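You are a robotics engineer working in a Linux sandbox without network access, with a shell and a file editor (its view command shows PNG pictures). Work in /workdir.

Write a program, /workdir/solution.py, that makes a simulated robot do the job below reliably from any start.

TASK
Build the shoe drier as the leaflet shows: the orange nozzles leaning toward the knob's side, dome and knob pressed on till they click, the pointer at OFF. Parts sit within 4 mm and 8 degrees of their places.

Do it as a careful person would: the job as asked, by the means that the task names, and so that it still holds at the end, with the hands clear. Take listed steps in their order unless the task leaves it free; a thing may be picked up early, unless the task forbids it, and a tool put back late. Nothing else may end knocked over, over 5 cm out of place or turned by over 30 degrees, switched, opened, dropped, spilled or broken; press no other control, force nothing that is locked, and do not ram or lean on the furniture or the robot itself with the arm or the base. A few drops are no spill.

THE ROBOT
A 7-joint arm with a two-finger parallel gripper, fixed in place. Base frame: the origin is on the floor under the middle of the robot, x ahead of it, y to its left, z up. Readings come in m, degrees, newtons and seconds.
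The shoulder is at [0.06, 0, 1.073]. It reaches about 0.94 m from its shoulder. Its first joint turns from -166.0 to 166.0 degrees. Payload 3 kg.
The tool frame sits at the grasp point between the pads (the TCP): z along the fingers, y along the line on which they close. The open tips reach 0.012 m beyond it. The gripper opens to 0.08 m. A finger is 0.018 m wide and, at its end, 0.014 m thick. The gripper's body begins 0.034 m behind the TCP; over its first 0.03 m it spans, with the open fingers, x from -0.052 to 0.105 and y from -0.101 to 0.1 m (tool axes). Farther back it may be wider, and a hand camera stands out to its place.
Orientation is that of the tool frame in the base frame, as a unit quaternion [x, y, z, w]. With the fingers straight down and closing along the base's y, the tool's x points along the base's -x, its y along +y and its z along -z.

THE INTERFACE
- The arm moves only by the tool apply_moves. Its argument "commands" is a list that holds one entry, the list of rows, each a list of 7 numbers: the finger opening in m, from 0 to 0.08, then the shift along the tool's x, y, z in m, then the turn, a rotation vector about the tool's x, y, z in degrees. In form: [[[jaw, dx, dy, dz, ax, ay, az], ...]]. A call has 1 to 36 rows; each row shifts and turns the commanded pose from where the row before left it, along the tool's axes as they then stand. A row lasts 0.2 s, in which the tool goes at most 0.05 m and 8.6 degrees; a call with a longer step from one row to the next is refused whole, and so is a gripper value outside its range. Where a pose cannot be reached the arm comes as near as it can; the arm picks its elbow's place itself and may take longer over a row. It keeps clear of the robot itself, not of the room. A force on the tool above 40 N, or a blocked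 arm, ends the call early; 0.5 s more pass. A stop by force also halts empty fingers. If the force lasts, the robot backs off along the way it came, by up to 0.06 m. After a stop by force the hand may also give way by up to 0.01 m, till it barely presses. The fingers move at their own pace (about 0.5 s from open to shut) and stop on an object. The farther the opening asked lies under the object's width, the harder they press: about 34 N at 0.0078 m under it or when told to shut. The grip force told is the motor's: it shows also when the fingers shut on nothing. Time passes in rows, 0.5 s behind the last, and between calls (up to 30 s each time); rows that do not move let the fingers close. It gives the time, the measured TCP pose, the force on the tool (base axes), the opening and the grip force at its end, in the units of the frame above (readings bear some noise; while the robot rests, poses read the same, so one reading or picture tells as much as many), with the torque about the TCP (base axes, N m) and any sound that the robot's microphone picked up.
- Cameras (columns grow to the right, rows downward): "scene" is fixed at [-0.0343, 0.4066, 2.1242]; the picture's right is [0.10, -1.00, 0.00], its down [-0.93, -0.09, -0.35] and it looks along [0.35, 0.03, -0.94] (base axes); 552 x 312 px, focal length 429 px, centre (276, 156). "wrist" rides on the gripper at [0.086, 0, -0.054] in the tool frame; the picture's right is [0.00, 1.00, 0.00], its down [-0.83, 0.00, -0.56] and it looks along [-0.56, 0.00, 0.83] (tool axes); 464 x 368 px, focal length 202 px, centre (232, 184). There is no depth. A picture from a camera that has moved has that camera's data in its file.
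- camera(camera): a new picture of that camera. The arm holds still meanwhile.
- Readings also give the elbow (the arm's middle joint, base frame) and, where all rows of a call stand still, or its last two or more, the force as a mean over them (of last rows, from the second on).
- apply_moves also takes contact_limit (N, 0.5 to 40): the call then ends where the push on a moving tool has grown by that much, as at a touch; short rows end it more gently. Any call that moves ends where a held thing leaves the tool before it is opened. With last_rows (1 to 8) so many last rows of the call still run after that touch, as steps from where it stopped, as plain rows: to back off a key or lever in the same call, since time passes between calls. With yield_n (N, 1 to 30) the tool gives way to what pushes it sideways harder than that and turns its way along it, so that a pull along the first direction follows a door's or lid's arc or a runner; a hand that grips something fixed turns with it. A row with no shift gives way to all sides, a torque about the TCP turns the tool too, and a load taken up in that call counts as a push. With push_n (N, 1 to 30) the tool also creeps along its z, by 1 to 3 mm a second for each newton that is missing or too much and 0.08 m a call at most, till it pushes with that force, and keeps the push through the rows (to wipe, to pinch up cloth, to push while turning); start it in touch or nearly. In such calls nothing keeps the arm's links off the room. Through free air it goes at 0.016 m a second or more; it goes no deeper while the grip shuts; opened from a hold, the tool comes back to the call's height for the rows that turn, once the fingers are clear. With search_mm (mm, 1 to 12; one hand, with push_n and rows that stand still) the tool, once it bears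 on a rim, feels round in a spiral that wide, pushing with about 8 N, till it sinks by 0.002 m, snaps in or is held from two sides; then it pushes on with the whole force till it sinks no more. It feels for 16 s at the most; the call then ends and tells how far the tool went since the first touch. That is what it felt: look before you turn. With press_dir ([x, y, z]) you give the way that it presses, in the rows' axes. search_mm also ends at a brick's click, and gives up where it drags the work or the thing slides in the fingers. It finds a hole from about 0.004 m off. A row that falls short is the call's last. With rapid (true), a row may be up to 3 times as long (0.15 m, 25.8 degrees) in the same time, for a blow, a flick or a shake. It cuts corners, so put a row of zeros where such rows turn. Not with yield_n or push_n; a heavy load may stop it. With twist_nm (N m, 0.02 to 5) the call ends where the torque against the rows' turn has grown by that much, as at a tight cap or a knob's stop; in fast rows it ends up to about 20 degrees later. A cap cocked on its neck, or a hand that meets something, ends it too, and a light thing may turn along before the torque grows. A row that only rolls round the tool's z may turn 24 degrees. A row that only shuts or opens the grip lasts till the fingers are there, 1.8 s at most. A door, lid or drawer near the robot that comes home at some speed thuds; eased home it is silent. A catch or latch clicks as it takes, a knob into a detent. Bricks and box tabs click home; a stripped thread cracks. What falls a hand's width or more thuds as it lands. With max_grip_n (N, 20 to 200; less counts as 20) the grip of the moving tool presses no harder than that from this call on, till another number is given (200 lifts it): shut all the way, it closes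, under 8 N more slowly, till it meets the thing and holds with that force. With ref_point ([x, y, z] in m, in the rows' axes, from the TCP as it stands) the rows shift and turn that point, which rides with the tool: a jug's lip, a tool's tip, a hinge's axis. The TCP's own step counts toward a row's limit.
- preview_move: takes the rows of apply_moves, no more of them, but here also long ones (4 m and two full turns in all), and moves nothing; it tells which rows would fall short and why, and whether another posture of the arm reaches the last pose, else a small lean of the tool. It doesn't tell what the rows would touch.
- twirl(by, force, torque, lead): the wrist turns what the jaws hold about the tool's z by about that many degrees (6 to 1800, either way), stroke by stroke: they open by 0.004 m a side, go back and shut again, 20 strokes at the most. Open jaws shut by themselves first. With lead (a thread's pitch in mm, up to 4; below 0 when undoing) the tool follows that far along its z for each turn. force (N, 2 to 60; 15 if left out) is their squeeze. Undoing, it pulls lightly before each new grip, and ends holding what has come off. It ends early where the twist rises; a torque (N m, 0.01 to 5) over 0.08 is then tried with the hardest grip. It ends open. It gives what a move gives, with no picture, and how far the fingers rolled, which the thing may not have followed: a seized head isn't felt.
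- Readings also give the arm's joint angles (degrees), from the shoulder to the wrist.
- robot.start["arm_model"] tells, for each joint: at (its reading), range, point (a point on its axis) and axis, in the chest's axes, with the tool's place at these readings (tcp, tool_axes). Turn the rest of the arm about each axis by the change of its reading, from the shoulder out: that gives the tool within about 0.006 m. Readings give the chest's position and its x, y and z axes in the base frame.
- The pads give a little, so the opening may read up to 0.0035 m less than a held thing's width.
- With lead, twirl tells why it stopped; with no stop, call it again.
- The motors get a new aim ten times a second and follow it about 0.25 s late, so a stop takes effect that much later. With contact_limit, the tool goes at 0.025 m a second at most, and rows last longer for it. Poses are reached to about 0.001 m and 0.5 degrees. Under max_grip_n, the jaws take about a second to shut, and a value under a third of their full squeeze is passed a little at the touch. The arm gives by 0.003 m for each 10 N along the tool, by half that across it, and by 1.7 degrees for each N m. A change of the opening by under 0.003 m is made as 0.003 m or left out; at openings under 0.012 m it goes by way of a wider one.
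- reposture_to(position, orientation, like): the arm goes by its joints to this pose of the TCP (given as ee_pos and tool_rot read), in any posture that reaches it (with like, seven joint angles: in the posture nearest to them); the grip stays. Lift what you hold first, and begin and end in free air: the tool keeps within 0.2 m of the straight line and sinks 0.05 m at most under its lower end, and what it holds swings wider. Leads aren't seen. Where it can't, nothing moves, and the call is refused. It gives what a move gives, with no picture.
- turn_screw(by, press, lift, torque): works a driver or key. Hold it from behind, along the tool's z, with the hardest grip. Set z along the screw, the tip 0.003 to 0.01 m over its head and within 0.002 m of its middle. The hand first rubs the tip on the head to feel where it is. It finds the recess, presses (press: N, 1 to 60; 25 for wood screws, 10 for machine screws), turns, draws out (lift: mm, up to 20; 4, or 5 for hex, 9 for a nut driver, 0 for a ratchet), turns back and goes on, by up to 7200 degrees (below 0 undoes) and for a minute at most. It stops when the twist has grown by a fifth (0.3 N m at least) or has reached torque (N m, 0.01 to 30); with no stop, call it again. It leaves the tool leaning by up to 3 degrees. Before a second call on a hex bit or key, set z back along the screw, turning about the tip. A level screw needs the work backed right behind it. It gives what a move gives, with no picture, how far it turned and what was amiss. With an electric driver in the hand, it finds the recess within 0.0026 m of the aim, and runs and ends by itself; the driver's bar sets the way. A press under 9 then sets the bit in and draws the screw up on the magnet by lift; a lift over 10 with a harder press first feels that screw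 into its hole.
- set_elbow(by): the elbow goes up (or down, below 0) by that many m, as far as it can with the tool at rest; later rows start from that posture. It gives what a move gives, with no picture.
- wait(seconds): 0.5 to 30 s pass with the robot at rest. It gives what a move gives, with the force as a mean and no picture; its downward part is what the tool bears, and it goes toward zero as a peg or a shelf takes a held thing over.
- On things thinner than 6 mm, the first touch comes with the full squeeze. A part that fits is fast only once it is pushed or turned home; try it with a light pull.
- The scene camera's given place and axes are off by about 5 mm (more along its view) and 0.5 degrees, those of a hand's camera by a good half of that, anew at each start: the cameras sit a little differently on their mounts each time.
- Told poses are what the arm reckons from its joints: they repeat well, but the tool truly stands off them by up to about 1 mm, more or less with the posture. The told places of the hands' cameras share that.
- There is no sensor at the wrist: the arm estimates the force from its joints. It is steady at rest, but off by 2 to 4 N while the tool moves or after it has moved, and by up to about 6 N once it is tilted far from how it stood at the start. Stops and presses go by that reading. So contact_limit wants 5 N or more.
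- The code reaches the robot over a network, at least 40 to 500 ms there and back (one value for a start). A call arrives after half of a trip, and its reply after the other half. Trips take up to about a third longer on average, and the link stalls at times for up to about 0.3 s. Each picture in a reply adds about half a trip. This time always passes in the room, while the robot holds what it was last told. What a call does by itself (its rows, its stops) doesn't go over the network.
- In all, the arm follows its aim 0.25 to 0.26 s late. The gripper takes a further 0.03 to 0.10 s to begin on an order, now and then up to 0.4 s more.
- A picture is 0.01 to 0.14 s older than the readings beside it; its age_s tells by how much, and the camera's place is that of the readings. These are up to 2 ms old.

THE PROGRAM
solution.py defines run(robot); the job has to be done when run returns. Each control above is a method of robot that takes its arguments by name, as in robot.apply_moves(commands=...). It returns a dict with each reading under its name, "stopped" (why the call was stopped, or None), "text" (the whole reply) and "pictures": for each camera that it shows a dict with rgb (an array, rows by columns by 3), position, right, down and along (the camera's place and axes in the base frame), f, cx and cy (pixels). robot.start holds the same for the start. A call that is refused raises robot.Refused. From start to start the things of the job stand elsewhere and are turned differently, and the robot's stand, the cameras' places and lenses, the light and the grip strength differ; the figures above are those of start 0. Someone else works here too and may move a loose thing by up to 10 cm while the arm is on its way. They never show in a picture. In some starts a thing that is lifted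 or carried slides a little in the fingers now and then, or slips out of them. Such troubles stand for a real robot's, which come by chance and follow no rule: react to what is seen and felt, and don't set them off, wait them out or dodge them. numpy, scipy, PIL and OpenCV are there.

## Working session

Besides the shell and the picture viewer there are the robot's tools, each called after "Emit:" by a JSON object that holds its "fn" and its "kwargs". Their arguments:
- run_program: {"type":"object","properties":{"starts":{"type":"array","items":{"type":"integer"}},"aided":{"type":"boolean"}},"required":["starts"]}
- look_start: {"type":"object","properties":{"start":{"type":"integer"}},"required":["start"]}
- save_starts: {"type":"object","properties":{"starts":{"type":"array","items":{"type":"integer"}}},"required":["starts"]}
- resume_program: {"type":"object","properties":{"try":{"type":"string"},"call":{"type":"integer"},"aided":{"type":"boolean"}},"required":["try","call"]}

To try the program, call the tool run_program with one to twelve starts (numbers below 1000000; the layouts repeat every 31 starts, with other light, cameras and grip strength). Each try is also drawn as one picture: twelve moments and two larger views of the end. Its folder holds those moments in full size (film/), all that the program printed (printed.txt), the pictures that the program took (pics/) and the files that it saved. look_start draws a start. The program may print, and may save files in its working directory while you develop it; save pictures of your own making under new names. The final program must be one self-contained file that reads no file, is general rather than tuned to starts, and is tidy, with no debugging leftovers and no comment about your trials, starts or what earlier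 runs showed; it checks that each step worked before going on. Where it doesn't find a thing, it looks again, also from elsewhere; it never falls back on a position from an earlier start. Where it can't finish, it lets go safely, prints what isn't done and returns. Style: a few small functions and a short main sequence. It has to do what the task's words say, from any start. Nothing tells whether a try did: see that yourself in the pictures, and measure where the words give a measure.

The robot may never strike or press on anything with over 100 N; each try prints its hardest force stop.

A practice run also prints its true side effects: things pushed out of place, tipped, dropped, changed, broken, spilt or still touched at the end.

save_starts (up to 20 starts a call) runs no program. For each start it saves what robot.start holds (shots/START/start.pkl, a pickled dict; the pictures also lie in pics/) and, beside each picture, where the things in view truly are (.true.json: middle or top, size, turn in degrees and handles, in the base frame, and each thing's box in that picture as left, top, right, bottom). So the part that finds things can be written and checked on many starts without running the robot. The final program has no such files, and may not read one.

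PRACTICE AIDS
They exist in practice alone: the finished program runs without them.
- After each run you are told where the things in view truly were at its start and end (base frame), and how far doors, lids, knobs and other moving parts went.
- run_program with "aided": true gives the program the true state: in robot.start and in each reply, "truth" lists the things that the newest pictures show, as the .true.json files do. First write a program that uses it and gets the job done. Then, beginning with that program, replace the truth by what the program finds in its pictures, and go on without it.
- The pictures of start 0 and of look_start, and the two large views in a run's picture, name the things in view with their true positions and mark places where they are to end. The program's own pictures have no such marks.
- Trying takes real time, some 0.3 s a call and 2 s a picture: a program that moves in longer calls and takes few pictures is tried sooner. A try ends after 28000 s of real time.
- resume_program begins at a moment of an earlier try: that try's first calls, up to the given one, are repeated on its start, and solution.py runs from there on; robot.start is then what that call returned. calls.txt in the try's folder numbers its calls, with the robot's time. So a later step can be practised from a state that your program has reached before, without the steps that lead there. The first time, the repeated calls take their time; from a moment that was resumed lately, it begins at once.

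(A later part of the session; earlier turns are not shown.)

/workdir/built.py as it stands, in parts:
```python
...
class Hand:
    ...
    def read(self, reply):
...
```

```bash
cd /workdir && f=$(ls -d runs/*_start5 | tail -1); grep -n "^> [a-z_]* [a-z]\|= approach\|TRUTH\|!!\|grip d\|settle" $f/log.txt | cut -c1-150 | head -50; wc -l v/find3.txt; head -1 v/find3.txt
```

```text
5:  TRUTH timer knob [0.32, 0.459, 0.75] -169.0 tilt 180 d9.000 
33:> approach shoe nozzle
38:     settle shoe nozzle a0.69 d[-0.7, -0.0, 0.4] r[-0.0, 0.0, 0.1]
39:  = approach True strain 30.8 lean 27 w 0.0344
40:> take shoe nozzle
45:     settle shoe nozzle a0.67 d[0.2, -0.4, 1.8] r[-0.0, -0.0, -0.7]
49:> set_down shoe nozzle
55:     grip d[-2.2, -0.3, 1.1] r[-0.1, 1.8, -0.1] a0.57 
62:     settle shoe nozzle a0.66 d[0.7, -0.1, -0.1] r[0.0, -0.0, 0.9]
64:> approach knob
71:     settle knob a0.69 d[-0.5, -1.1, 0.1] r[0.5, 0.3, -0.1]
72:  = approach True strain 11.4 lean -26 w 0.0300 FALLEN
73:> take knob
78:     settle knob a0.48 d[0.1, 0.6, -0.7] r[0.2, 0.1, -0.5]
82:> set_down knob
91:  TRUTH timer knob [0.207, 0.384, 0.802] -46.0 tilt 111 d0.145 held
92:     grip d[0.1, 0.8, -0.1] r[-0.0, 0.0, 0.3] a0.73 
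99:  TRUTH timer knob [0.196, 0.377, 0.755] -50.0 tilt 90 d0.049 held
100:     settle knob a0.23 d[13.0, 0.3, 0.0] r[0.0, 24.0, 92.4]
101:  !! inspect the knob is not where it was
102:  !! set_down the knob is not where it was
139:> approach knob
144:     settle knob a0.78 d[0.1, -0.0, -0.2] r[-0.1, -0.5, -0.1]
145:  = approach True strain 9.5 lean -25 w 0.0299 FALLEN
146:> take knob
151:     settle knob a0.72 d[-0.5, 0.4, -0.3] r[-0.3, -0.4, -3.3]
155:> set_down knob
161:  TRUTH timer knob [0.207, 0.383, 0.801] -7.0 tilt 31 d0.001 held
162:     grip d[0.1, 0.0, 0.0] r[-0.3, -0.8, -2.2] a0.78 
169:     settle knob a0.72 d[0.7, 5.5, -0.1] r[-0.0, -0.0, -5.0]
171:> approach knob
179:     settle knob a0.74 d[-0.4, -0.1, 0.1] r[0.0, 0.0, -0.5]
180:  = approach True strain 0.8 lean 5 w 0.0288
181:> take knob
186:     settle knob a0.70 d[-0.5, -0.4, 0.5] r[0.0, 0.0, -0.6]
190:> mount knob
198:     grip d[-1.0, 0.8, 0.6] r[0.1, 0.4, 0.4] a0.76 
202:     grip d[0.1, -0.1, -0.3] r[0.4, 0.2, 0.4] a0.76 
216:> approach collar
223:     settle collar a0.80 d[0.1, -1.3, 1.4] r[0.1, 0.0, 1.2]
224:  = approach True strain 1.4 lean -0 w 0.0402
225:> take collar
230:     settle collar a0.68 d[-0.1, 0.1, 0.2] r[0.0, 0.0, 0.1]
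234:> mount collar
243:     grip d[-0.0, -0.3, 0.9] r[0.2, -0.1, -0.1] a0.62 
247:     grip d[0.1, 0.2, 0.0] r[-0.0, -0.0, -0.0] a0.61 
260:> approach collar
266:     settle collar a0.82 d[0.0, 0.4, 0.9] r[-0.1, -0.0, 1.6]
267:  = approach True strain 1.4 lean -0 w 0.0402
268:> take collar
47 v/find3.txt
123
```

```bash
cd /workdir && for i in $(seq 56); do pgrep -f t_find3 >/dev/null || break; sleep 10; done; wc -l v/find3.txt; grep -v "t[0-9]* $" v/find3.txt
```

```text
96 v/find3.txt
123
031_start116:26 t31 REFUTED ['plug']
024_start10:57 t65 MISSED short duct r0.78 z0.79 tilt 0; MISSED long duct r0.60 z0.875 tilt 0; FALSE long duct r0.78 tilt 0 a0.25
```

```bash
cd /workdir && for i in $(seq 56); do pgrep -f t_find3 >/dev/null || break; sleep 10; done; wc -l v/find3.txt; grep -v "t[0-9]* $" v/find3.txt; awk 'length>120 {print FILENAME": "FNR": "$0}' src/[a-f]_*.py; python -m pyflakes built.py 2>&1 | head; python - <<'E'
import re,glob
s=''.join(open(f).read() for f in sorted(glob.glob('/workdir/src/[a-z]_*.py')))
for n in set(re.findall(r'def (\w+)',s)+re.findall(r'^([A-Z_]+) =',s,re.M)):
    if len(re.findall(r'\b'+n+r'\b',s))<2: print('unused',n)
E
```

```text
124 v/find3.txt
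123
031_start116:26 t31 REFUTED ['plug']
024_start10:57 t65 MISSED short duct r0.78 z0.79 tilt 0; MISSED long duct r0.60 z0.875 tilt 0; FALSE long duct r0.78 tilt 0 a0.25
024_start10:67 t59 MISSED short duct r0.78 z0.79 tilt 0; MISSED long duct r0.60 z0.875 tilt 0; FALSE long duct r0.78 tilt 0 a0.30
024_start10:91 t62 MISSED short duct r0.78 z0.79 tilt 0; MISSED long duct r0.59 z0.875 tilt 0; FALSE long duct r0.78 tilt 0 a0.29
024_start10:101 t45 BAD long duct d20 tilt 0/0
024_start10:127 t49 BAD shoe nozzle d21 tilt 135/143
024_start14:53 t14 BAD dome d1 tilt 0/180
024_start14:127 t13 BAD dome d1 tilt 0/180
024_start14:164 t13 BAD dome d2 tilt 0/180
024_start14:312 t13 BAD dome d1 tilt 0/180
024_start14:386 t13 BAD dome d2 tilt 0/180
024_start7:21 t20 MISSED knob r0.12 z0.06 tilt 90
024_start7:30 t24 MISSED knob r0.12 z0.06 tilt 90
src/d_plan.py: 21:     half = [(x, y + 0.007, z, 0.009) for x in (-0.003, 0.003) for z in (0.001, -0.007)] + [(0, y + 0.017, -0.025, 0.015)]
src/d_plan.py: 290:     far_off = (np.linalg.norm(bare - part.middle, axis=1) > 0.18) & (abs(bearing_of(bare) - bearing_of(part.middle)) > 20)
src/d_plan.py: 409:             foot = np.r_[part.middle[:2], np.clip(part.middle[2] - part.bottom, 0.01, 0.018) + part.bottom] - np.outer(gaps, unit(shift))
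python3.13: No module named pyflakes
unused run
unused __bool__
```

```bash
cd /workdir && ls && wc -l src/*.py && awk 'length>120{print FILENAME": "FNR": "length}' src/*.py && cat mk.py
```

```text
built.py
col.pkl
col0.py
col1.py
col2.py
crops.py
dev.py
e1.py
ed.py
fit0.py
fit1.pkl
kin0.py
lg.py
lib0.py
lib1.py
lib2.py
mk.py
mkres.py
mont.py
ov.py
pics
pr.py
runs
s1.py
shapes0.py
shots
show.py
solution.py
src
src_v1
src_v2
src_v3
src_v4
src_v5
start0
t_a.py
t_bias.py
t_blk.py
t_bloom.py
t_cls.py
t_col.py
t_drag.py
t_drop0.py
t_e.py
t_fall.py
t_find.py
t_find2.py
t_find3.py
t_free.py
t_gam.py
t_grip.py
t_grip0.py
t_grip2.py
t_hand.py
t_insp.py
t_k.py
t_l.py
t_o.py
t_plan.py
t_plan2.py
t_reach.py
t_res.py
t_rough.py
t_sc.py
t_seat.py
t_seat2.py
t_shape.py
t_slips.py
t_v.py
t_x.py
util.py
v
x1.py
x_drag.py
x_drop.py
x_elbow.py
x_hand.py
x_now.py
x_probe.py
x_res.py
x_slip.py
x_stop.py
  274 src/a_shapes.py
  241 src/b_vision.py
  283 src/c_find.py
  424 src/d_plan.py
   92 src/dev_suffix.py
  123 src/e_hand.py
  302 src/f_task.py
 1739 total
src/d_plan.py: 21: 121
src/d_plan.py: 290: 122
src/d_plan.py: 409: 137
src/dev_suffix.py: 25: 170
src/dev_suffix.py: 26: 128
src/dev_suffix.py: 34: 285
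src/dev_suffix.py: 41: 158
src/dev_suffix.py: 42: 249
src/dev_suffix.py: 49: 145
src/dev_suffix.py: 59: 209
src/dev_suffix.py: 60: 251
src/dev_suffix.py: 71: 183
src/dev_suffix.py: 81: 128
src/dev_suffix.py: 92: 176
import glob,sys
src=''.join(open(f).read() for f in sorted(glob.glob('/workdir/src/[a-z]_*.py')))
if 'final' not in sys.argv: src+=open('/workdir/src/dev_suffix.py').read()
for a in sys.argv[1:]:
    if a.endswith('.py'): src+=open(a).read()
compile(src,'s','exec'); open('/workdir/solution.py','w').write(src); print(len(src.splitlines()),'lines')
```

```bash
cd /workdir && cat src/d_plan.py
```

```text
# ---------------------------------------------------------------- the arm's reach and room
# Links: (offset from the joint before, joint axis). Balls: (x, y, z, radius with a margin).

LINKS = [(SHOULDER, UP), ((0, 0, 0), (0, 1, 0)), ((0, 0, 0.316), UP), ((0.0825, 0, 0), (0, 1, 0)),
         ((-0.0825, 0, 0.384), UP), ((0, 0, 0), (0, 1, 0)), ((-0.088, 0, 0.207), UP)]
JOINT_RANGE = np.array([(-155, -90, -1, 32, -150, 7, -200), (155, 95, 1, 165, 150, 170, 110)])
FOREARM = np.array([(0, 0, 0, 0.063), (0, 0.07, 0, 0.068), (0, 0.06, -0.09, 0.066), (0, 0.02, -0.18, 0.072),
                    (0, 0, -0.27, 0.072), (0.04, 0, -0.36, 0.08)])
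PALM = np.array([(0, y, z, r - taper * y * y) for y in np.linspace(-0.084, 0.084, 13)
                 for z, r, taper in ((-0.057, 0.029, 0.6), (-0.08, 0.035, 1.2))]
                + [(-0.04, y, z, 0.018) for y in (-0.008, 0.008) for z in (-0.05, -0.068)]
                + [(0.095, 0, -0.06, 0.028), (0.06, 0, -0.075, 0.016), (0, -0.06, -0.125, 0.04)]
                + [(0, 0, z, 0.052) for z in (-0.125, -0.16, -0.2, -0.24)])
CORNER = 0.005  # the radius of the balls that fill out the corners of the fingers and of the palm
HOVER = 0.045


def hand_balls(opening):
    y = opening / 2
    half = [(x, y + 0.007, z, 0.009) for x in (-0.003, 0.003) for z in (0.001, -0.007)] + [(0, y + 0.017, -0.025, 0.015)]
    half += [(x, y + across, 0.0075, CORNER) for x in (-0.006, 0.006) for across in (0.003, 0.011)]
    half += [(x, across, -0.039, CORNER) for x in (-0.016, 0.016) for across in (0.06, 0.072, 0.084, 0.096)]
    return np.vstack([PALM, half, np.multiply(half, (1, -1, 1, 1))])


def part_balls(part, grip):
    """Balls around a part that has this pose in the tool's frame."""
    skin = carry(grip, part.shape.skin)
    skin = skin[np.unique(np.round(skin / 0.015), axis=0, return_index=True)[1]]
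    return np.c_[skin, np.full(len(skin), 0.008)]


def joints_for(tools):
    """The elbow-up joint angles for each tool pose; out of range where there are none."""
    tip, fingers = tools[:, :3, 3] - SHOULDER, tools[:, :3, 2]
    upper, lower = np.hypot(0.316, 0.0825), np.hypot(0.384, 0.0825)
    offset = unit(np.cross(fingers, np.cross(UP, tip)))
    for _ in range(14):
        x, y, z = (tip - 0.207 * fingers - 0.088 * offset).T
        span, swing, pitch = np.sqrt(x * x + y * y + z * z), np.arctan2(y, x), np.arctan2(np.hypot(x, y), z)
        rise, fall = (np.arccos(np.clip((a * a + span * span - b * b) / (2 * a * span), -1, 1))
                      for a, b in ((upper, lower), (lower, upper)))
        shoulder, slope = pitch - rise - np.arctan2(0.0825, 0.316), pitch + fall + np.arctan2(0.0825, 0.384)
        forearm = np.c_[np.sin(slope) * np.cos(swing), np.sin(slope) * np.sin(swing), np.cos(slope)]
        wanted = unit(forearm - fingers * dot(forearm, fingers)[:, None])
        solved, offset = dot(offset, wanted) > 0.9995, unit(offset + 2 * wanted)
    side, hinge = np.c_[-np.sin(swing), np.cos(swing), 0 * swing], np.cross(offset, fingers)
    joints = np.degrees([swing, shoulder, 0 * swing, slope - shoulder,
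                         np.arctan2(dot(np.cross(side, hinge), forearm), dot(side, hinge)),
                         np.arctan2(dot(forearm, offset), dot(forearm, fingers)) * solved,
                         np.arctan2(dot(offset, tools[:, :3, 1]), -dot(offset, tools[:, :3, 0]))]).T
    joints[:, 6] = (joints[:, 6] + 225) % 360 - 225
    return joints


def in_range(joints, margin=0):
    return ((joints > JOINT_RANGE[0] - margin) & (joints < JOINT_RANGE[1] + margin)).all(axis=-1)


def link_poses(joints):
    """For each set of joint angles, the poses of the seven links; the last is the tool's."""
    poses = [np.eye(4)]
    for (offset, axis), angles in zip(LINKS, joints.T):
        step = np.tile(frame(offset), (len(joints), 1, 1))
        step[:, :3, :3] = Rotation.from_rotvec(np.outer(np.radians(angles), axis)).as_matrix()
        poses.append(poses[-1] @ step)
    return poses[1:]


class Room:
    """The table and the things on it, but for one, as obstacles."""

    def __init__(self, things, but=None):
        skins = [carry(thing.pose, thing.shape.skin) for thing in things if thing is not but]
        self.tree = cKDTree(np.vstack(skins + [np.zeros(3)]))

    def gaps(self, joints, balls):
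        """For each set of joint angles, the free space around each ball of the hand and the forearm."""
        links = link_poses(joints)
        centres = np.hstack([link[:, None, :3, 3] + group[:, :3] @ link[:, :3, :3].transpose(0, 2, 1)
                             for link, group in ((links[6], balls), (links[4], FOREARM))])
        distance = np.minimum(self.tree.query(centres, distance_upper_bound=0.11)[0], centres[..., 2] - TABLE)
        return distance - np.r_[balls[:, 3], FOREARM[:, 3]]

    def strain(self, tools, opening, *held):
        """How awkward it is to lower the hand to each of these poses; infinite where it cannot be done."""
        shape, tools, balls = tools.shape[:-2], tools.reshape(-1, 4, 4), np.vstack([hand_balls(opening), *held])
        radii = np.r_[balls[:, 3], FOREARM[:, 3]]
        strain = (np.degrees(np.arccos(np.clip(-tools[:, 2, 2], -1, 1))) / 16) ** 2
        for height in (0, HOVER / 2, HOVER + 0.015):
            joints = joints_for(raised(tools, height))
            live = np.isfinite(strain) & in_range(joints)
            strain[~live] = np.inf
            if live.any():
                gaps = self.gaps(joints[live], balls)
                cramp = np.maximum(0, 1 - gaps / 0.012) ** 2 @ np.where(radii > CORNER, 1, 0.1)
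                cramp += 12 * np.maximum(0, 1 - gaps[:, radii == CORNER].min(axis=1) / 0.0025)
                stretch = np.maximum(0, 4 - joints[live, 3] / 14) ** 2
                strain[live] += np.where(gaps.min(axis=1) > 0, cramp + stretch, np.inf)
        return strain.reshape(shape)


def between(start, goal, count):
    """The poses along the straight way in so many steps, with both its ends."""
    step = inverse(start) @ goal
    return np.array([start @ frame(step[:3, 3] * part, turn_of(step) * part) for part in np.linspace(0, 1, count + 1)])


def aloft(tool, height):
    """The pose lifted to this height, and drawn in as far as the arm's reach asks."""
    inward = -unit((tool[:3, 3] - SHOULDER) * (1, 1, 0))
    tools = np.array([frame(shift * inward) @ raised(tool, max(0, height - tool[2, 3]))
                      for shift in np.arange(0, 0.3, 0.01)])
    return tools[np.argmax(joints_for(tools)[:, 3] > JOINT_RANGE[0, 3] + 10)]


def route(room, start, goal, balls, height):
    """The poses between which the arm swings from the start to the goal: at this height if that is clear,
    or else higher, or else lower."""
    ways = []
    for level in np.r_[np.arange(height, 1.21, 0.02), np.arange(height - 0.02, TABLE, -0.02)]:
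        first, last = aloft(start, level), aloft(goal, level)
        ends = joints_for(np.array([first, last]))
        swing = np.linspace(*ends, 2 + int(abs(ends[1] - ends[0]).max() / 1.5))
        spare = room.gaps(swing, balls).min() - 0.02
        for low, high in ((start, first), (goal, last)):
            gaps = room.gaps(joints_for(between(low, high, 12)), balls).min(axis=1)
            spare = min(spare, gaps.min() - min(gaps[0] - 0.002, 0.003))
        if in_range(ends, 7).all():
            ways.append((spare, first, last))
            if spare > 0:
                break
    spare, first, last = max(ways, key=lambda way: way[0], default=(-1, None, None))
    if spare < -0.008:
        raise Trouble("there is no clear way for the arm")
    return first, last


# ---------------------------------------------------------------- choosing grips

@dataclass
class Handling:
    """How a kind of part is gripped and put in."""
    symmetry: int  # the turn after which it looks the same
    height: float  # of the grip, over its foot
    sides: list  # (headings of the tool, width between the pads, drawback)
    entry: float  # how far it travels in its seat
    leeway: float = 0.016  # what the fingers open beyond its width
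    pushes: tuple = ()  # the forces with which a push fit is pressed home
    clicks: bool = False


ALL_ROUND = range(0, 360, 15)
FIRM = (28, 33)
HANDLING = {
    "plug": Handling(1, 0.0275, [([0], 0.035, 0)], 0.0105, pushes=FIRM),
    "dome": Handling(1, 0.026, [([0], 0.0512, 0)], 0.012, pushes=FIRM, clicks=True),
    "knob": Handling(360, 0.017, [(ALL_ROUND, 0.0288, 0)], 0.010, pushes=FIRM, clicks=True),
    "collar": Handling(180, 0.023, [([90], 0.0402, 0), ([0], 0.0482, 0.5)], 0.0235, leeway=0.009),
    "long duct": Handling(180, 0.143, [([90], 0.026, 0), ([0], 0.034, 1)], 0.0235),
    "short duct": Handling(180, 0.085, [([0], 0.018, 0), ([90], 0.024, 2)], 0.023),
    "shoe nozzle": Handling(360, 0.042, [([90, 270], 0.0344, 0)], 0.0216),
    "glove nozzle": Handling(180, 0.052, [([0], 0.0202, 0), ([90], 0.0498, 4)], 0.018),
}
CROSSWISE = {"collar": 0.05, "long duct": 0.036, "short duct": 0.025}  # widths of grips that ignore the flats


@dataclass
class Move:
    """A way of taking a part to a goal: the tool's poses in the part's frame, for taking and for leaving it."""
    strain: float = np.inf
    part: Thing = None
    goal: np.ndarray = None
    take: np.ndarray = None
    leave: np.ndarray = None
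    width: float = None
    seat: Seat = None
    stroke: tuple = None  # the poses between which it serves as a rake on the way

    def __bool__(self):
        return bool(np.isfinite(self.strain))

    @property
    def opening(self):
        return self.width + HANDLING[self.part.kind].leeway


@functools.lru_cache(maxsize=None)
def grips(kind, crosswise):
    """For each width, the tool's poses in the part's frame, with their drawbacks. The poses in a row
    differ only by the part's symmetry. Crosswise grips may also stop short of the part's axis, to gain reach."""
    handling, classes, skin = HANDLING[kind], [], cKDTree(SHAPES[kind].skin)
    sides = handling.sides + ([(range(0, 180, 10), CROSSWISE[kind], 4)] if crosswise and kind in CROSSWISE else [])
    for headings, width, drawback in sides:
        rows = np.array([(heading, lean, short) for heading in headings for short in (0, 0.009)[:1 + crosswise]
                         for lean in np.arange(-54, -30 if short else 55, 3 if crosswise else 4.5)])
        poses = np.array([[upright(0, 0, handling.height, heading + turn) @ tool_pose((short, 0, 0), 0, lean)
                           for turn in range(0, 360, max(handling.symmetry, 15))] for heading, lean, short in rows])
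        clear = [np.all(skin.query(carry(pose, PALM[:, :3]))[0] > PALM[:, 3]) for pose in poses[:, 0]]
        classes.append((poses[clear], width, drawback + np.maximum(rows[clear], 0) @ (0, 1 / 18, 700)))
    return classes


def least(moves):
    return min(moves, key=lambda move: move.strain, default=Move())


def best_moves(part, goals, room, crosswise=False):
    """For each goal, the least awkward way of taking the part there."""
    moves = [Move(part=part, goal=goal) for goal in goals]
    for poses, width, drawbacks in grips(part.kind, crosswise):
        opening = width + HANDLING[part.kind].leeway
        takes = drawbacks[:, None] + 0.3 * room.strain(part.pose @ poses, opening)
        rows = np.argsort(takes.min(axis=1))[:60]
        poses, takes = poses[rows], takes[rows]
        leaves = room.strain(np.array(goals)[:, None, None] @ poses, opening)
        for n, strains in enumerate(takes.min(axis=1) + leaves.min(axis=2)):
            row = strains.argmin()
            take, leave = poses[row, takes[row].argmin()], poses[row, leaves[n, row].argmin()]
            moves[n] = least([moves[n], Move(strains[row], part, goals[n], take, leave, width)])
    return moves


def best_move(part, goal, room):
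    return best_moves(part, [goal], room)[0]


def twin(kind, pose, like):
    """Of the poses in which such a part looks the same, the one nearest to another."""
    symmetry = 1 if kind == "knob" and pose[2, 2] < 0.7 else HANDLING[kind].symmetry
    return pose @ upright(0, 0, 0, symmetry * round(yaw_of(inverse(pose) @ like) / symmetry))


# ---------------------------------------------------------------- planning ahead
# A list of things begins with the drier's base.

AWKWARD = 4.5


def empty_seats(things):
    return [seat for seat in SEATS if all(thing.seat is not seat for thing in things)]


def easiest_move(seat, things):
    parts = [part for part in loose(things, [seat.kind]) if not part.fallen]
    move = least(best_move(part, things[0].pose @ seat.place, Room(things, part)) for part in parts)
    return replace(move, seat=seat)


def awkward_parts(seats, things):
    """The parts that will be hard to take when their turn comes, each with its goal and the room at that time."""
    future = [replace(thing) for thing in things]
    for seat in seats:
        move = easiest_move(seat, future)
        if move.part:
            part, room = things[future.index(move.part)], Room(future, move.part)
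            move.part.pose, move.part.seat = move.goal, seat
            if move.strain > AWKWARD and move.strain > AWKWARD + best_move(move.part, move.goal, room).strain:
                yield part, move.goal, room


def free_spots(things, bare, count=4):
    """The roomiest of the bare places of the table, now and once the drier is built."""
    skin = np.vstack([carry(thing.pose, thing.shape.skin[::4]) for thing in things + assembly(things[0].pose, SEATS)])
    space = np.min([cKDTree(skin[skin[:, 2] > TABLE + height, :2]).query(bare[:, :2])[0] / need
                    for height, need in ((-1, 0.08), (0.06, 0.15), (0.12, 0.2))], axis=0)
    for _ in range(count):
        spot = bare[space.argmax()]
        space[np.linalg.norm(bare - spot, axis=1) < 0.08] = 0
        yield spot
        if space.max() < 0.75:
            break


def move_aside(part, things, bare, goal=None, later_room=None):
    """The best move of the part to a free spot, from which it may later have to go on to a goal."""
    places = [upright(*spot, bearing_of(spot) + turn) for spot in free_spots(without(things, part), bare)
              for turn in range(0, HANDLING[part.kind].symmetry, 90)]
    moves = best_moves(part, places, Room(things, part), crosswise=True)
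    for move in moves:
        if later_room and move:
            move.strain += 0.5 * best_move(Thing(part.kind, move.goal), goal, later_room).strain
    return least(moves)


def neighbour_moves(part, things, bare, plan):
    """Moves that set one of the part's neighbours aside, with the strain of what is then planned for the part."""
    others = [other for other in loose(without(things, part)) if not other.fallen]
    far_off = (np.linalg.norm(bare - part.middle, axis=1) > 0.18) & (abs(bearing_of(bare) - bearing_of(part.middle)) > 20)
    for other in sorted(others, key=lambda thing: np.linalg.norm(thing.middle - part.middle))[:3]:
        move = move_aside(other, things, bare[far_off])
        if move:
            later = without(things, other) + [Thing(other.kind, move.goal)]
            yield replace(move, strain=move.strain + 2 + plan(part, later, bare).strain)


def clearing_move(seats, things, bare):
    """A move that makes an awkward part easier to take: of the part itself, or of a neighbour in its way."""
    for part, goal, later_room in awkward_parts(seats, things):
        plan = functools.partial(move_aside, goal=goal, later_room=later_room)
        move = plan(part, things, bare)
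        if move.strain > 2 * AWKWARD:
            move = least([move, *neighbour_moves(part, things, bare, plan)])
        if move:
            return move
    return Move()


# ---------------------------------------------------------------- standing up what has fallen

WAISTS = {  # where a lying part may be gripped: the height and the forward shift there, and the bend of its axis
    "plug": [(0.0155, 0, 0), (0.0155, 0, 90)], "dome": [(0.019, 0, 0), (0.019, 0, 90)],
    "knob": [(0.01, 0, 0), (0.01, 0, 90)], "glove nozzle": [(0.048, 0, 0)],
    "long duct": [(0.142, 0, 0), (0.11, 0, 0), (0.05, 0, 0), (0.018, 0, 0)],
    "short duct": [(0.085, 0, 0), (0.05, 0, 0), (0.015, 0, 0)], "shoe nozzle": [(0.015, 0, 0), (0.04, 0.007, 30)]}
REVERSIBLE = ["plug", "long duct", "short duct"]


def heading_of(pose):
    """The way in which a lying part's top points."""
    return np.degrees(np.arctan2(pose[1, 2], pose[0, 2]))


def lying_grips(part):
    """The tool's poses in a lying part's frame, the widths between the pads, and the drawbacks."""
    skin, found = carry(part.pose, part.shape.skin), []
    for height, shift, bend in WAISTS[part.kind]:
        waist = part.pose @ frame((0, -shift, height), (bend, 0, 0))
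        section = skin[abs((skin - waist[:3, 3]) @ waist[:3, 2]) < 0.006]
        for turn, lean, roll in itertools.product((0, 180), range(-65, 36, 5), (0, -10, 10)):
            centre = np.r_[waist[:2, 3], max(waist[2, 3], TABLE + 0.0175 + 0.0003 * abs(roll))]
            tool = tool_pose(centre, heading_of(waist) + turn, lean) @ frame(turn=(roll, 0, 0))
            if np.all(np.linalg.norm(carry(tool, PALM[:, None, :3]) - skin, axis=2) > PALM[:, 3:]):
                found.append((inverse(part.pose) @ tool, np.ptp(section @ tool[:3, 1]), abs(roll) / 3))
    return map(np.array, zip(*found))


def rise_needed(part):
    """The turn after which a lying part can be let go, to rock onto its foot. One that lies on its back
    is turned over first, and one that stands on its head is tipped onto its side."""
    if part.tilt > 120:
        return 68 if part.tilt > 165 else -108
    centre = part.shape.skin.mean(axis=0)
    foot = part.shape.vertices[part.shape.vertices[:, 2] < 0.002] - centre
    tipping = np.degrees(np.arctan2(np.max(-foot[:, :2] @ unit(part.pose[2, :2])), centre[2]))
    return part.tilt - np.clip(tipping - 14, 0, 30)


def spread_over(spots, part, rise):
    """The lying part's poses on these spots, all ways round, after its top has risen by this angle."""
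    pose = frame(turn=(0, -rise, 0)) @ upright(0, 0, 0, -heading_of(part.pose)) @ part.pose
    return np.array([Thing(part.kind, upright(0, 0, 0, bearing_of(spot) + yaw) @ pose).resting(spot)
                     for spot in spots for yaw in range(0, 360, 30)])


def righting_move(part, things, bare):
    """A move that stands a fallen part up, or else lays it where that is easier."""
    room, spots = Room(things, part), list(free_spots(without(things, part), bare, 3))
    poses, widths, drawbacks = lying_grips(part)
    opening = widths.max() + HANDLING[part.kind].leeway
    stands, beds = spread_over(spots, part, rise_needed(part)), spread_over(spots, part, 0)
    here, standing_up, in_bed = (drawbacks + room.strain(goals[:, None] @ poses, opening)
                                 for goals in (part.pose[None], stands, beds))
    afterwards = np.min(in_bed + standing_up.min(axis=0), axis=1, keepdims=True)
    strains = here + np.vstack([standing_up, in_bed + afterwards + 10])
    goal, grip = np.unravel_index(strains.argmin(), strains.shape)
    return Move(strains.min(), part, [*stands, *beds][goal], poses[grip], poses[grip], widths[grip])


def righting_moves(things, bare):
    """A move for each fallen part, or for a neighbour in its way. Of poses that look alike, the handiest counts."""
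    for part in loose(things, WAISTS):
        if part.fallen:
            poses = [part.pose] + [part.flipped()] * (part.kind in REVERSIBLE)
            if part.tilt > 165:
                poses = [upright(*part.pose[:3, 3], yaw) @ frame(turn=(0, 179.5, 0)) for yaw in range(0, 360, 45)]
            move = least(righting_move(Thing(part.kind, pose), without(things, part), bare) for pose in poses)
            part.pose, move.part = move.part.pose, part
            yield (move or least(neighbour_moves(part, things, bare, righting_move))
                   or least(raking_moves([part], things, bare)))


# ---------------------------------------------------------------- raking in what cannot be taken

def way_out(part, room, bare):
    """The shift along the table that brings the part nearest to open ground without meeting anything."""
    def drawback(shift):
        space = room.tree.query(skin + np.linspace(0, shift, 10)[:, None], distance_upper_bound=0.1)[0].min(axis=1)
        if space.min() < min(space[0] - 0.001, 0.005):
            return np.inf
        return max(np.linalg.norm(bare - part.middle - shift, axis=1).min(), 0.08) - min(space[-1], 0.06) / 2

    skin = carry(part.pose, part.shape.skin[::3])
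    return min([np.zeros(3)] + [upright(0, 0, 0, way)[:3, 0] * length for length in (0.03, 0.06, 0.09, 0.12)
                                for way in range(0, 360, 15)], key=drawback)


def raking_move(part, things, bare):
    """A move that takes a duct, sweeps the part into the open with its foot, and puts it back."""
    others = without(things, part)
    shift, moves = way_out(part, Room(others), bare), []
    gaps = np.arange(0.015, 0.11, 0.004)
    for duct in [thing for thing in others if "duct" in thing.kind and not thing.fallen and shift.any()]:
        move = best_move(duct, duct.pose, Room(things, duct))
        if move:
            slants = [Thing(duct.kind, tool_pose(UP, bearing_of(part.middle) + turn, lean) @ inverse(move.take))
                      for turn in range(0, 360, 20) for lean in (-51, -45, -39, -30, -15, 0)]
            foot = np.r_[part.middle[:2], np.clip(part.middle[2] - part.bottom, 0.01, 0.018) + part.bottom] - np.outer(gaps, unit(shift))
            starts = np.array([[slant.footed(place) for place in foot] for slant in slants])
            held = part_balls(duct, inverse(move.take))
            strains = gaps / 0.002 + sum(room.strain(frame(shift * done) @ starts @ move.take, move.width, held)
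                                         for done, room in ((0, Room(things, duct)), (0.5, Room(others, duct)),
                                                            (1, Room(others, duct))))
            start = starts[np.unravel_index(strains.argmin(), strains.shape)]
            moves.append(replace(move, strain=move.strain + strains.min(), seat=duct.seat,
                                 stroke=(start, frame(shift) @ start)))
    return least(moves)


def raking_moves(parts, things, bare):
    """A move for each of the parts, or for a neighbour in the way."""
    for part in parts:
        yield raking_move(part, things, bare) or least(neighbour_moves(part, things, bare, raking_move))
```

```bash
cd /workdir && cat src/e_hand.py src/f_task.py
```

```text
# ---------------------------------------------------------------- the hand

class Hand:
    """The arm with its gripper and its camera. A part that it holds moves along in the model."""

    def __init__(self, robot):
        self.robot, self.camera = robot, Camera()
        self.opening, self.part, self.grip, self.clicked = 0.08, None, None, False
        self.read(robot.start)

    def read(self, reply):
        self.pose = frame(reply["ee_pos"])
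        self.pose[:3, :3] = Rotation.from_quat(reply["tool_rot"]).as_matrix()
        self.joints, self.width, self.stopped = reply["joint angles"], reply["grip_width"], reply["stopped"]
        self.view = None
        self.clicked |= any(sound in str(reply.get("heard")) for sound in ("snap", "click"))
        if self.part:
            self.part.pose = self.pose @ self.grip
            if self.width < 0.008 or "left the tool" in str(self.stopped):
                kind, self.part = self.part.kind, None
                raise Trouble(f"the {kind} slipped out of the fingers")

    def send(self, steps, **options):
        rows = [[float(value) for value in (self.opening, *step[:3, 3], *turn_of(step))] for step in steps]
        for first in range(0, len(rows), 36):
            self.read(self.robot.apply_moves(commands=[rows[first:first + 36]], **options))
            if self.stopped:
                break

    def line(self, goal, stride):
        """The steps of the straight way to the goal."""
        whole = inverse(self.pose) @ goal
        count = 1 + int(max(np.linalg.norm(whole[:3, 3]) / stride, np.linalg.norm(turn_of(whole)) / 7))
        way = between(self.pose, goal, count)
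        return inverse(way[:-1]) @ way[1:]

    def expect_free_way(self):
        if self.stopped:
            raise Trouble("the arm was stopped on its way")

    def move(self, goal):
        """Goes straight to the goal through free air, downward only slowly, and comes to rest."""
        stride = 0.03 if goal[2, 3] > self.pose[2, 3] + 0.05 else 0.011
        self.send([*self.line(goal, stride), frame()])
        self.expect_free_way()

    def rise(self):
        self.move(raised(self.pose, HOVER))

    def turn_joints(self, start, end):
        """Takes the tool along the way that it goes when all joints turn evenly between these angles.
        Where the arm declines, or would stray from it in its present posture, the tool is led along."""
        count = 2 + int(abs(end - start).sum() / 3)
        way, own_way = (link_poses(np.linspace(joints, end, count))[6] for joints in (start, self.joints))
        if abs(own_way - way)[:, :3, 3].max() < 0.015:
            with contextlib.suppress(self.robot.Refused):
                turn = Rotation.from_matrix(way[-1, :3, :3]).as_quat().tolist()
                return self.read(self.robot.reposture_to(position=way[-1, :3, 3].tolist(), orientation=turn,
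                                                         like=end.tolist()))
        self.send([*self.line(way[0], 0.02), *(inverse(way[:-1]) @ way[1:])])

    def swing(self, first, last):
        ends = joints_for(np.array([first, last]))
        for start, end in itertools.pairwise(np.linspace(*ends, 2 + int(np.ptp(ends, axis=0)[:6].max() / 40))):
            self.turn_joints(start, end)
            self.expect_free_way()

    def travel(self, goal, things):
        """Goes up, over the things and down to the goal. The empty hand keeps above the tallest loose part."""
        balls, height = hand_balls(max(self.width, self.opening)), max(self.pose[2, 3], goal[2, 3])
        if self.part:
            balls = np.vstack([balls, part_balls(self.part, self.grip)])
        else:
            height = max(height, TABLE + 0.2)
        first, last = route(Room(things, self.part), self.pose, goal, balls, height)
        if not close(first, self.pose, 0.002, 1):
            self.move(first)
        self.swing(first, last)
        self.move(goal)

    def feel(self, goal, force=7, stride=0.003):
        """Goes toward the goal until something resists with this force; tells whether it did."""
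        self.send(self.line(goal, stride), contact_limit=force)
        return bool(self.stopped)

    def bear_down(self, steps, **options):
        self.send(steps, push_n=9, press_dir=(-self.pose[2, :3]).tolist(), **options)

    def wriggle(self):
        """Bears down while twisting and rocking the part a little about its foot, which frees it if it is wedged."""
        turns = [sign * np.array(turn) for turn in ((0, 0, 1), (0.7, 0, 0), (0, 0.7, 0), (0, 0, 1))
                 for sign in (1, 1, -1, -1, -1, -1, 1, 1)]
        self.bear_down([self.grip @ frame(turn=turn) @ inverse(self.grip) for turn in turns])

    def search(self):
        """Feels around for the opening of a seat on whose rim the part rests."""
        self.bear_down([frame()] * 2, search_mm=4)

    def hold(self, part, pose):
        self.part, self.grip, part.pose, part.seat = part, inverse(self.pose) @ pose, pose, None

    def clasp(self, part, width):
        """Shuts the fingers on a part of this width; one that is a little askew is pressed square to the pads."""
        self.opening = 0
        self.send([frame()] * 2)
        if not 0.65 * width < self.width < width + 0.005:
            raise Trouble(f"the {part.kind} is not rightly between the fingers")
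        grip = inverse(self.pose) @ part.pose
        skew = np.degrees(np.cross(grip[:3, 2], unit(grip[:3, 2] * (1, 0, 1)))) * (abs(grip[1, 2]) < 0.2)
        self.hold(part, self.pose @ frame(turn=skew) @ grip)

    def release(self, opening):
        self.part, self.opening = None, opening
        self.send([frame()] * 3)

    def look(self):
        """The wrist camera's view from where the hand stands."""
        if not self.view:
            picture = self.robot.camera(camera="wrist")["pictures"]["wrist"]
            self.view = View(picture, self.camera, self.pose, self.width)
        return self.view


# ---------------------------------------------------------------- the job

SEARCH_ORDER = ["shoe nozzle", "glove nozzle", "plug", "long duct", "collar", "short duct", "dome", "knob"]
ANY_YAW = (0, -30, 30, -60, 60, 90)
LOW_PARTS = ["plug", "dome", "knob", "collar"]


def survey_poses(place, shift, low):
    """Poses that show the table around this place from the front, from behind and from above."""
    bearing, reach = bearing_of(place), min(reach_of(place), 0.72)
    front, behind = (np.clip(bearing + shift + turns, -HANDY_BEARING, HANDY_BEARING)
                     for turns in (np.array([-32, 3, 38]), np.array([35, 12, -10, -30])))
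    return ([tool_pose(around_robot(way, 0.53, 1.16), way, -10) for way in front]
            + [tool_pose(around_robot(way, 0.76, 1.14), way + 180, -15) for way in behind]
            + [tool_pose(around_robot(bearing, reach, low), bearing + turn) for turn in (90, -90)])


class Job:
    """What is known of the table, and the steps of the work."""

    def __init__(self, robot):
        self.robot, self.hand = robot, Hand(robot)
        self.home, self.things, self.way_back = self.hand.pose, [], None
        self.area, self.bare = None, None  # the part of the table that the things span, and the bare places in it
        self.surveys, self.clearings, self.moves_left = 0, 0, 50
        self.looked_ahead, self.close_ups = False, []

    @property
    def base(self):
        return self.things[0]

    # ------------------------------------------------------------ looking

    def look_around(self, place):
        """Pictures of the table around this place, from other poses each time."""
        tall = any(thing.seat and thing.kind == "long duct" for thing in self.things)
        views, self.close_ups = self.close_ups, []
        for pose in survey_poses(place, (0, 8, -8, 20, -20)[self.surveys % 5], 1.08 if tall else 1.03):
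            self.hand.travel(pose, self.things)
            views.append(self.hand.look())
        self.surveys += 1
        self.hand.camera.table_colour = table_colour(views, table_grid(place, 0.3, 0.01))
        return views

    def survey(self):
        """Finds the base with the parts that sit on it, the leaflet and the loose parts."""
        if self.things:
            place = self.base.middle
        else:
            self.go_home()
            place = rough_base_place(View(self.robot.camera(camera="scene")["pictures"]["scene"], Camera()))
        views, seats = self.look_around(place), [thing.seat for thing in self.things if thing.seat]
        base, *parts = drier = assembly(find_base(views, place, seats), seats)
        for view in views:
            view.refresh()
        things = [base] + [part for part in parts if not refuted(part, best_views(views, part.middle, 5), drier)]
        things += find_leaflet(views, things)
        votes = Votes(views, base.middle, 0.7, things)
        for kind in SEARCH_ORDER:
            count = sum(seat.kind == kind for seat in empty_seats(things))
            things += find_parts(votes, kind, count, things)
        self.area = self.area or Delaunay(np.vstack([thing.corners[:, :2] for thing in things]))
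        self.things, self.bare, self.looked_ahead = things, votes.bare_places(self.area), False

    def inspect(self, part, turns=(0,), least_score=0.4):
        """Looks closely at a loose part, which may be off by one of these turns, and corrects its pose.
        Where a neighbour hides it, the pose from the survey stands."""
        view, others = self.hand.look(), without(self.things, part)
        if len(outline(part, view, others)[0]) < 50:
            return
        score, seen = settle(part.kind, [part.spun(turn) for turn in turns], [view], others)
        if score < least_score - 0.1 * (part.kind == "plug"):
            self.close_ups = [view]
            raise Trouble(f"the {part.kind} is not where it was")
        part.pose = twin(part.kind, seen.resting(np.r_[seen.middle[:2], part.bottom]), part.pose)

    def measure_grip(self):
        """Corrects the pose of the part in the hand, where it may have slid or turned."""
        hand, part = self.hand, self.hand.part
        trial = functools.partial(best_fit, part.kind, views=[hand.look()], others=without(self.things, part),
                                  slack=IN_HAND, axes=frame(hand.pose[:3, 3]))
        score, pose = trial([part.pose])
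        if score < 0.45 or not close(pose, part.pose, 0.0025, 4):
            across_flats = abs(hand.grip[1, :2]).max() > 0.97
            starts = [] if across_flats else [part.pose @ upright(0, 0, 0, turn) for turn in ANY_YAW]
            starts += [raised(hand.pose @ frame(turn=(0, swing, 0)) @ hand.grip, -drop)
                       for swing in (-16, -8, 0, 8, 16) for drop in (0, 0.004, 0.008, 0.012, 0.016)]
            other_score, other_pose = trial(starts)
            pose = trial([other_pose if other_score > score + 0.03 else pose])[1]
        hand.hold(part, pose)

    def measure_base(self, least_score=0.25):
        """The base's pose as the hand sees it. The model takes over its place on the table."""
        score, pose = best_fit("base", [self.base.pose], [self.hand.look()], self.things[1:], UNDER_HAND)
        if score < least_score:
            raise Trouble("the base is not where it was")
        self.base.pose = upright(*pose[:2, 3], TABLE, yaw_of(pose))
        for thing in self.things:
            if thing.seat:
                thing.pose = self.base.pose @ thing.seat.place
        return pose

    def measure_seat(self, seat):
        """The seat's pose in the base's frame; that of a nozzle leans with the duct under it."""
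        base = self.measure_base(0.5)
        if "nozzle" not in seat.kind:
            return seat.place
        duct = min((thing for thing in self.things if thing.seat and "duct" in thing.kind),
                   key=lambda thing: np.linalg.norm(thing.seat.place[:2, 3] - seat.place[:2, 3]))
        score, pose = best_fit(duct.kind, [base @ duct.seat.place], [self.hand.look()], without(self.things, duct),
                               IN_SOCKET)
        if score < 0.42:
            raise Trouble(f"the {duct.kind} does not stand in its socket")
        return inverse(base) @ pose @ inverse(duct.seat.place) @ seat.place

    def sits(self, part):
        """Looks where a part that was let go on its seat has come to rest, and tells whether it is home."""
        held = part.pose
        goal = twin(part.kind, self.measure_base() @ part.seat.place, held)
        starts = [raised(goal, height) for height in np.arange(0, max(held[2, 3] - goal[2, 3], 0) + 0.002, 0.004)]
        score, seen = best_fit(part.kind, starts, [self.hand.look()], without(self.things, part), ON_SEAT)
        if score > 0.4 and close(twin(part.kind, seen, goal), goal, 0.0035, 6):
            return True
        part.pose = seen if score > 0.4 else held
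        return False

    # ------------------------------------------------------------ handling

    def tool_for(self, goal, move, height=0.0):
        """Where the tool has to be for the part in the hand to stand so high over the goal."""
        like = move.goal @ move.leave @ self.hand.grip
        return raised(twin(move.part.kind, goal, like), height) @ inverse(self.hand.grip)

    def approach(self, move):
        """Brings the open hand over the part; tells whether that stands as the move expects."""
        part, before = move.part, move.part.pose
        self.hand.opening = move.opening
        self.hand.travel(raised(part.pose @ move.take, HOVER), self.things)
        self.inspect(part, ANY_YAW if HANDLING[part.kind].symmetry == 180 or part.fallen else (0,))
        return close(part.pose, before, 0.006, 10)

    def take(self, move):
        """Lowers the fingers around the part, grips it and lifts it."""
        hand, part = self.hand, move.part
        hand.move(raised(part.pose @ move.take, 0.035))
        if hand.feel(part.pose @ move.take, 8, 0.005):
            raise Trouble(f"the fingers met something on their way to the {part.kind}")
        self.inspect(part, least_score=0.28)
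        if not close(hand.pose, part.pose @ move.take, 0.005, 12):
            raise Trouble(f"the {part.kind} has moved")
        hand.move(part.pose @ move.take)
        hand.clasp(part, move.width)
        self.way_back = replace(move, goal=part.pose, leave=move.take)
        hand.rise()

    def set_down(self, move):
        """Leaves the part in the hand on the table, at the move's goal."""
        hand, part = self.hand, move.part
        hand.travel(self.tool_for(move.goal, move, HOVER), self.things)
        self.measure_grip()
        goal = move.goal @ upright(0, 0, 0, yaw_of(inverse(move.goal) @ part.pose))
        hand.move(self.tool_for(goal, move, 0.02))
        hand.feel(self.tool_for(goal, move, -0.008))
        hand.release(move.opening)
        if not part.fallen:
            part.pose = upright(*part.pose[:3, 3], yaw_of(part.pose))
        part.pose = raised(part.pose, Thing(part.kind, move.goal).bottom - part.bottom)
        hand.rise()
        self.inspect(part, ANY_YAW)

    def rake(self, move):
        """Lowers the duct in the hand behind a part, and sweeps that along the table."""
        hand, (start, end) = self.hand, move.stroke
        hand.travel(raised(start, HOVER) @ inverse(hand.grip), self.things)
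        self.measure_grip()
        for pose in (start, end):
            hand.feel(pose @ inverse(hand.grip), 9, 0.005)
        hand.rise()

    def line_up(self, move, place):
        """Brings the part in the hand just over this place of the base, by sight; gives the place's pose."""
        for _ in range(4):
            goal = self.measure_base() @ place
            self.measure_grip()
            tool = self.tool_for(goal, move, HANDLING[move.part.kind].entry + 0.006)
            settled = close(tool, self.hand.pose, 0.002, 2)
            self.hand.feel(tool, stride=0.005)
            if settled:
                break
        return goal

    def insert(self, move, goal, remedies, all_the_way):
        """Lowers the part into its seat and presses a push fit home, with these remedies if it sticks.
        Tells whether it is past the rim."""
        hand, handling = self.hand, HANDLING[move.part.kind]
        rim = handling.entry - 0.0025

        def gap():
            seen = move.part.pose[2, 3] - goal[2, 3]
            return 0 if hand.clicked else max(seen, 0.003) if handling.clicks else seen

        for way_in in [lambda: hand.feel(self.tool_for(goal, move, -0.005))] + remedies:
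            way_in()
            for force in handling.pushes:
                hand.feel(raised(hand.pose, -max(gap(), 0) - 0.004 - force * 0.0004), force, 0.0015)
                if not 0.0025 < gap() < rim:
                    break
            if gap() < (0.0025 if all_the_way or handling.pushes else rim):
                break
        return gap() < rim

    def mount(self, move):
        """Puts the part in the hand on its seat. Once past the rim it is let go, so that it can settle;
        if it is not home then, it is gripped again and worked in. It is never lifted far from the seat,
        since a wedged nozzle would take its duct along."""
        hand, part, seat = self.hand, move.part, move.seat
        hand.travel(self.tool_for(self.base.pose @ seat.place, move, 0.055), self.things)
        place, entered, hand.clicked = self.measure_seat(seat), False, False
        for tries in range(6):
            if not entered:
                goal = self.line_up(move, place)
            entered = self.insert(move, goal, [hand.wriggle] + [hand.search] * (tries > 0), all_the_way=entered)
            if not entered:
                hand.feel(raised(hand.pose, 0.008))
                continue
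            self.way_back, part.seat = None, seat
            hand.release(move.opening)
            if self.sits(part) and (hand.clicked or not HANDLING[part.kind].clicks):
                return hand.rise()
            hand.feel(twin(part.kind, part.pose, hand.pose @ hand.grip) @ inverse(hand.grip))
            hand.clasp(part, move.width)
        raise Trouble(f"the {part.kind} does not go home")

    # ------------------------------------------------------------ the course of the work

    def next_move(self):
        """Stands up what has fallen, and sets aside what would be hard to take, before the next seat is filled.
        It looks through all later steps once, before the first tall part goes up."""
        things, seats = self.things, empty_seats(self.things)
        move = least(righting_moves(things, self.bare))
        if not move and self.clearings < 10:
            far = not self.looked_ahead and seats[0].kind not in LOW_PARTS
            move = clearing_move(seats if far else seats[:1], things, self.bare)
            self.looked_ahead |= far and not move
            self.clearings += bool(move)
        move = move or easiest_move(seats[0], things)
        move = move or least(raking_moves(loose(things, [seats[0].kind]), things, self.bare))
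        if not move:
            raise Trouble(f"no {seats[0].kind} was found that can be taken")
        return move

    def build(self):
        """Makes move after move until all seats are filled."""
        while empty_seats(self.things) and self.moves_left > 0:
            move = self.next_move()
            self.moves_left -= 5 if move.stroke else 1
            if self.approach(move):
                self.take(move)
                if move.stroke:
                    self.rake(move)
                self.mount(move) if move.seat else self.set_down(move)
                if move.stroke:
                    self.survey()

    def back_off(self):
        """Puts back what the hand holds, or else leaves it where it is borne, and lifts the open hand."""
        hand, way_back, self.way_back = self.hand, self.way_back, None
        if hand.part and way_back and not hand.feel(raised(hand.pose, 0.03)):
            return self.set_down(way_back)
        if hand.part:
            hand.feel(raised(hand.pose, TABLE - 0.01 - hand.part.bottom), stride=0.005)
        hand.release(min(0.08, max(hand.opening, hand.width + 0.01)))
        if hand.pose[2, 3] < self.home[2, 3]:
            hand.rise()

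    def go_home(self):
        if not close(self.hand.pose, self.home, 0.01, 5):
            self.hand.travel(self.home, self.things)


def attempt(robot, *steps):
    """Takes the steps until one fails; tells whether none did."""
    try:
        for step in steps:
            step()
    except (Trouble, robot.Refused, ValueError) as trouble:
        print("Trouble:", trouble)
        return False
    return True


def run(robot):
    job = Job(robot)
    for rounds in range(12):
        steps = [job.back_off] * (rounds > 0) + [job.survey, job.build, job.survey]
        if attempt(robot, *steps) and not (empty_seats(job.things) and job.moves_left > 0):
            break
    any(attempt(robot, job.back_off, job.go_home) for _ in range(3))
    missing = [seat.kind for seat in empty_seats(job.things)]
    print("Not mounted: " + ", ".join(missing) if missing else "The shoe drier is built.")
```

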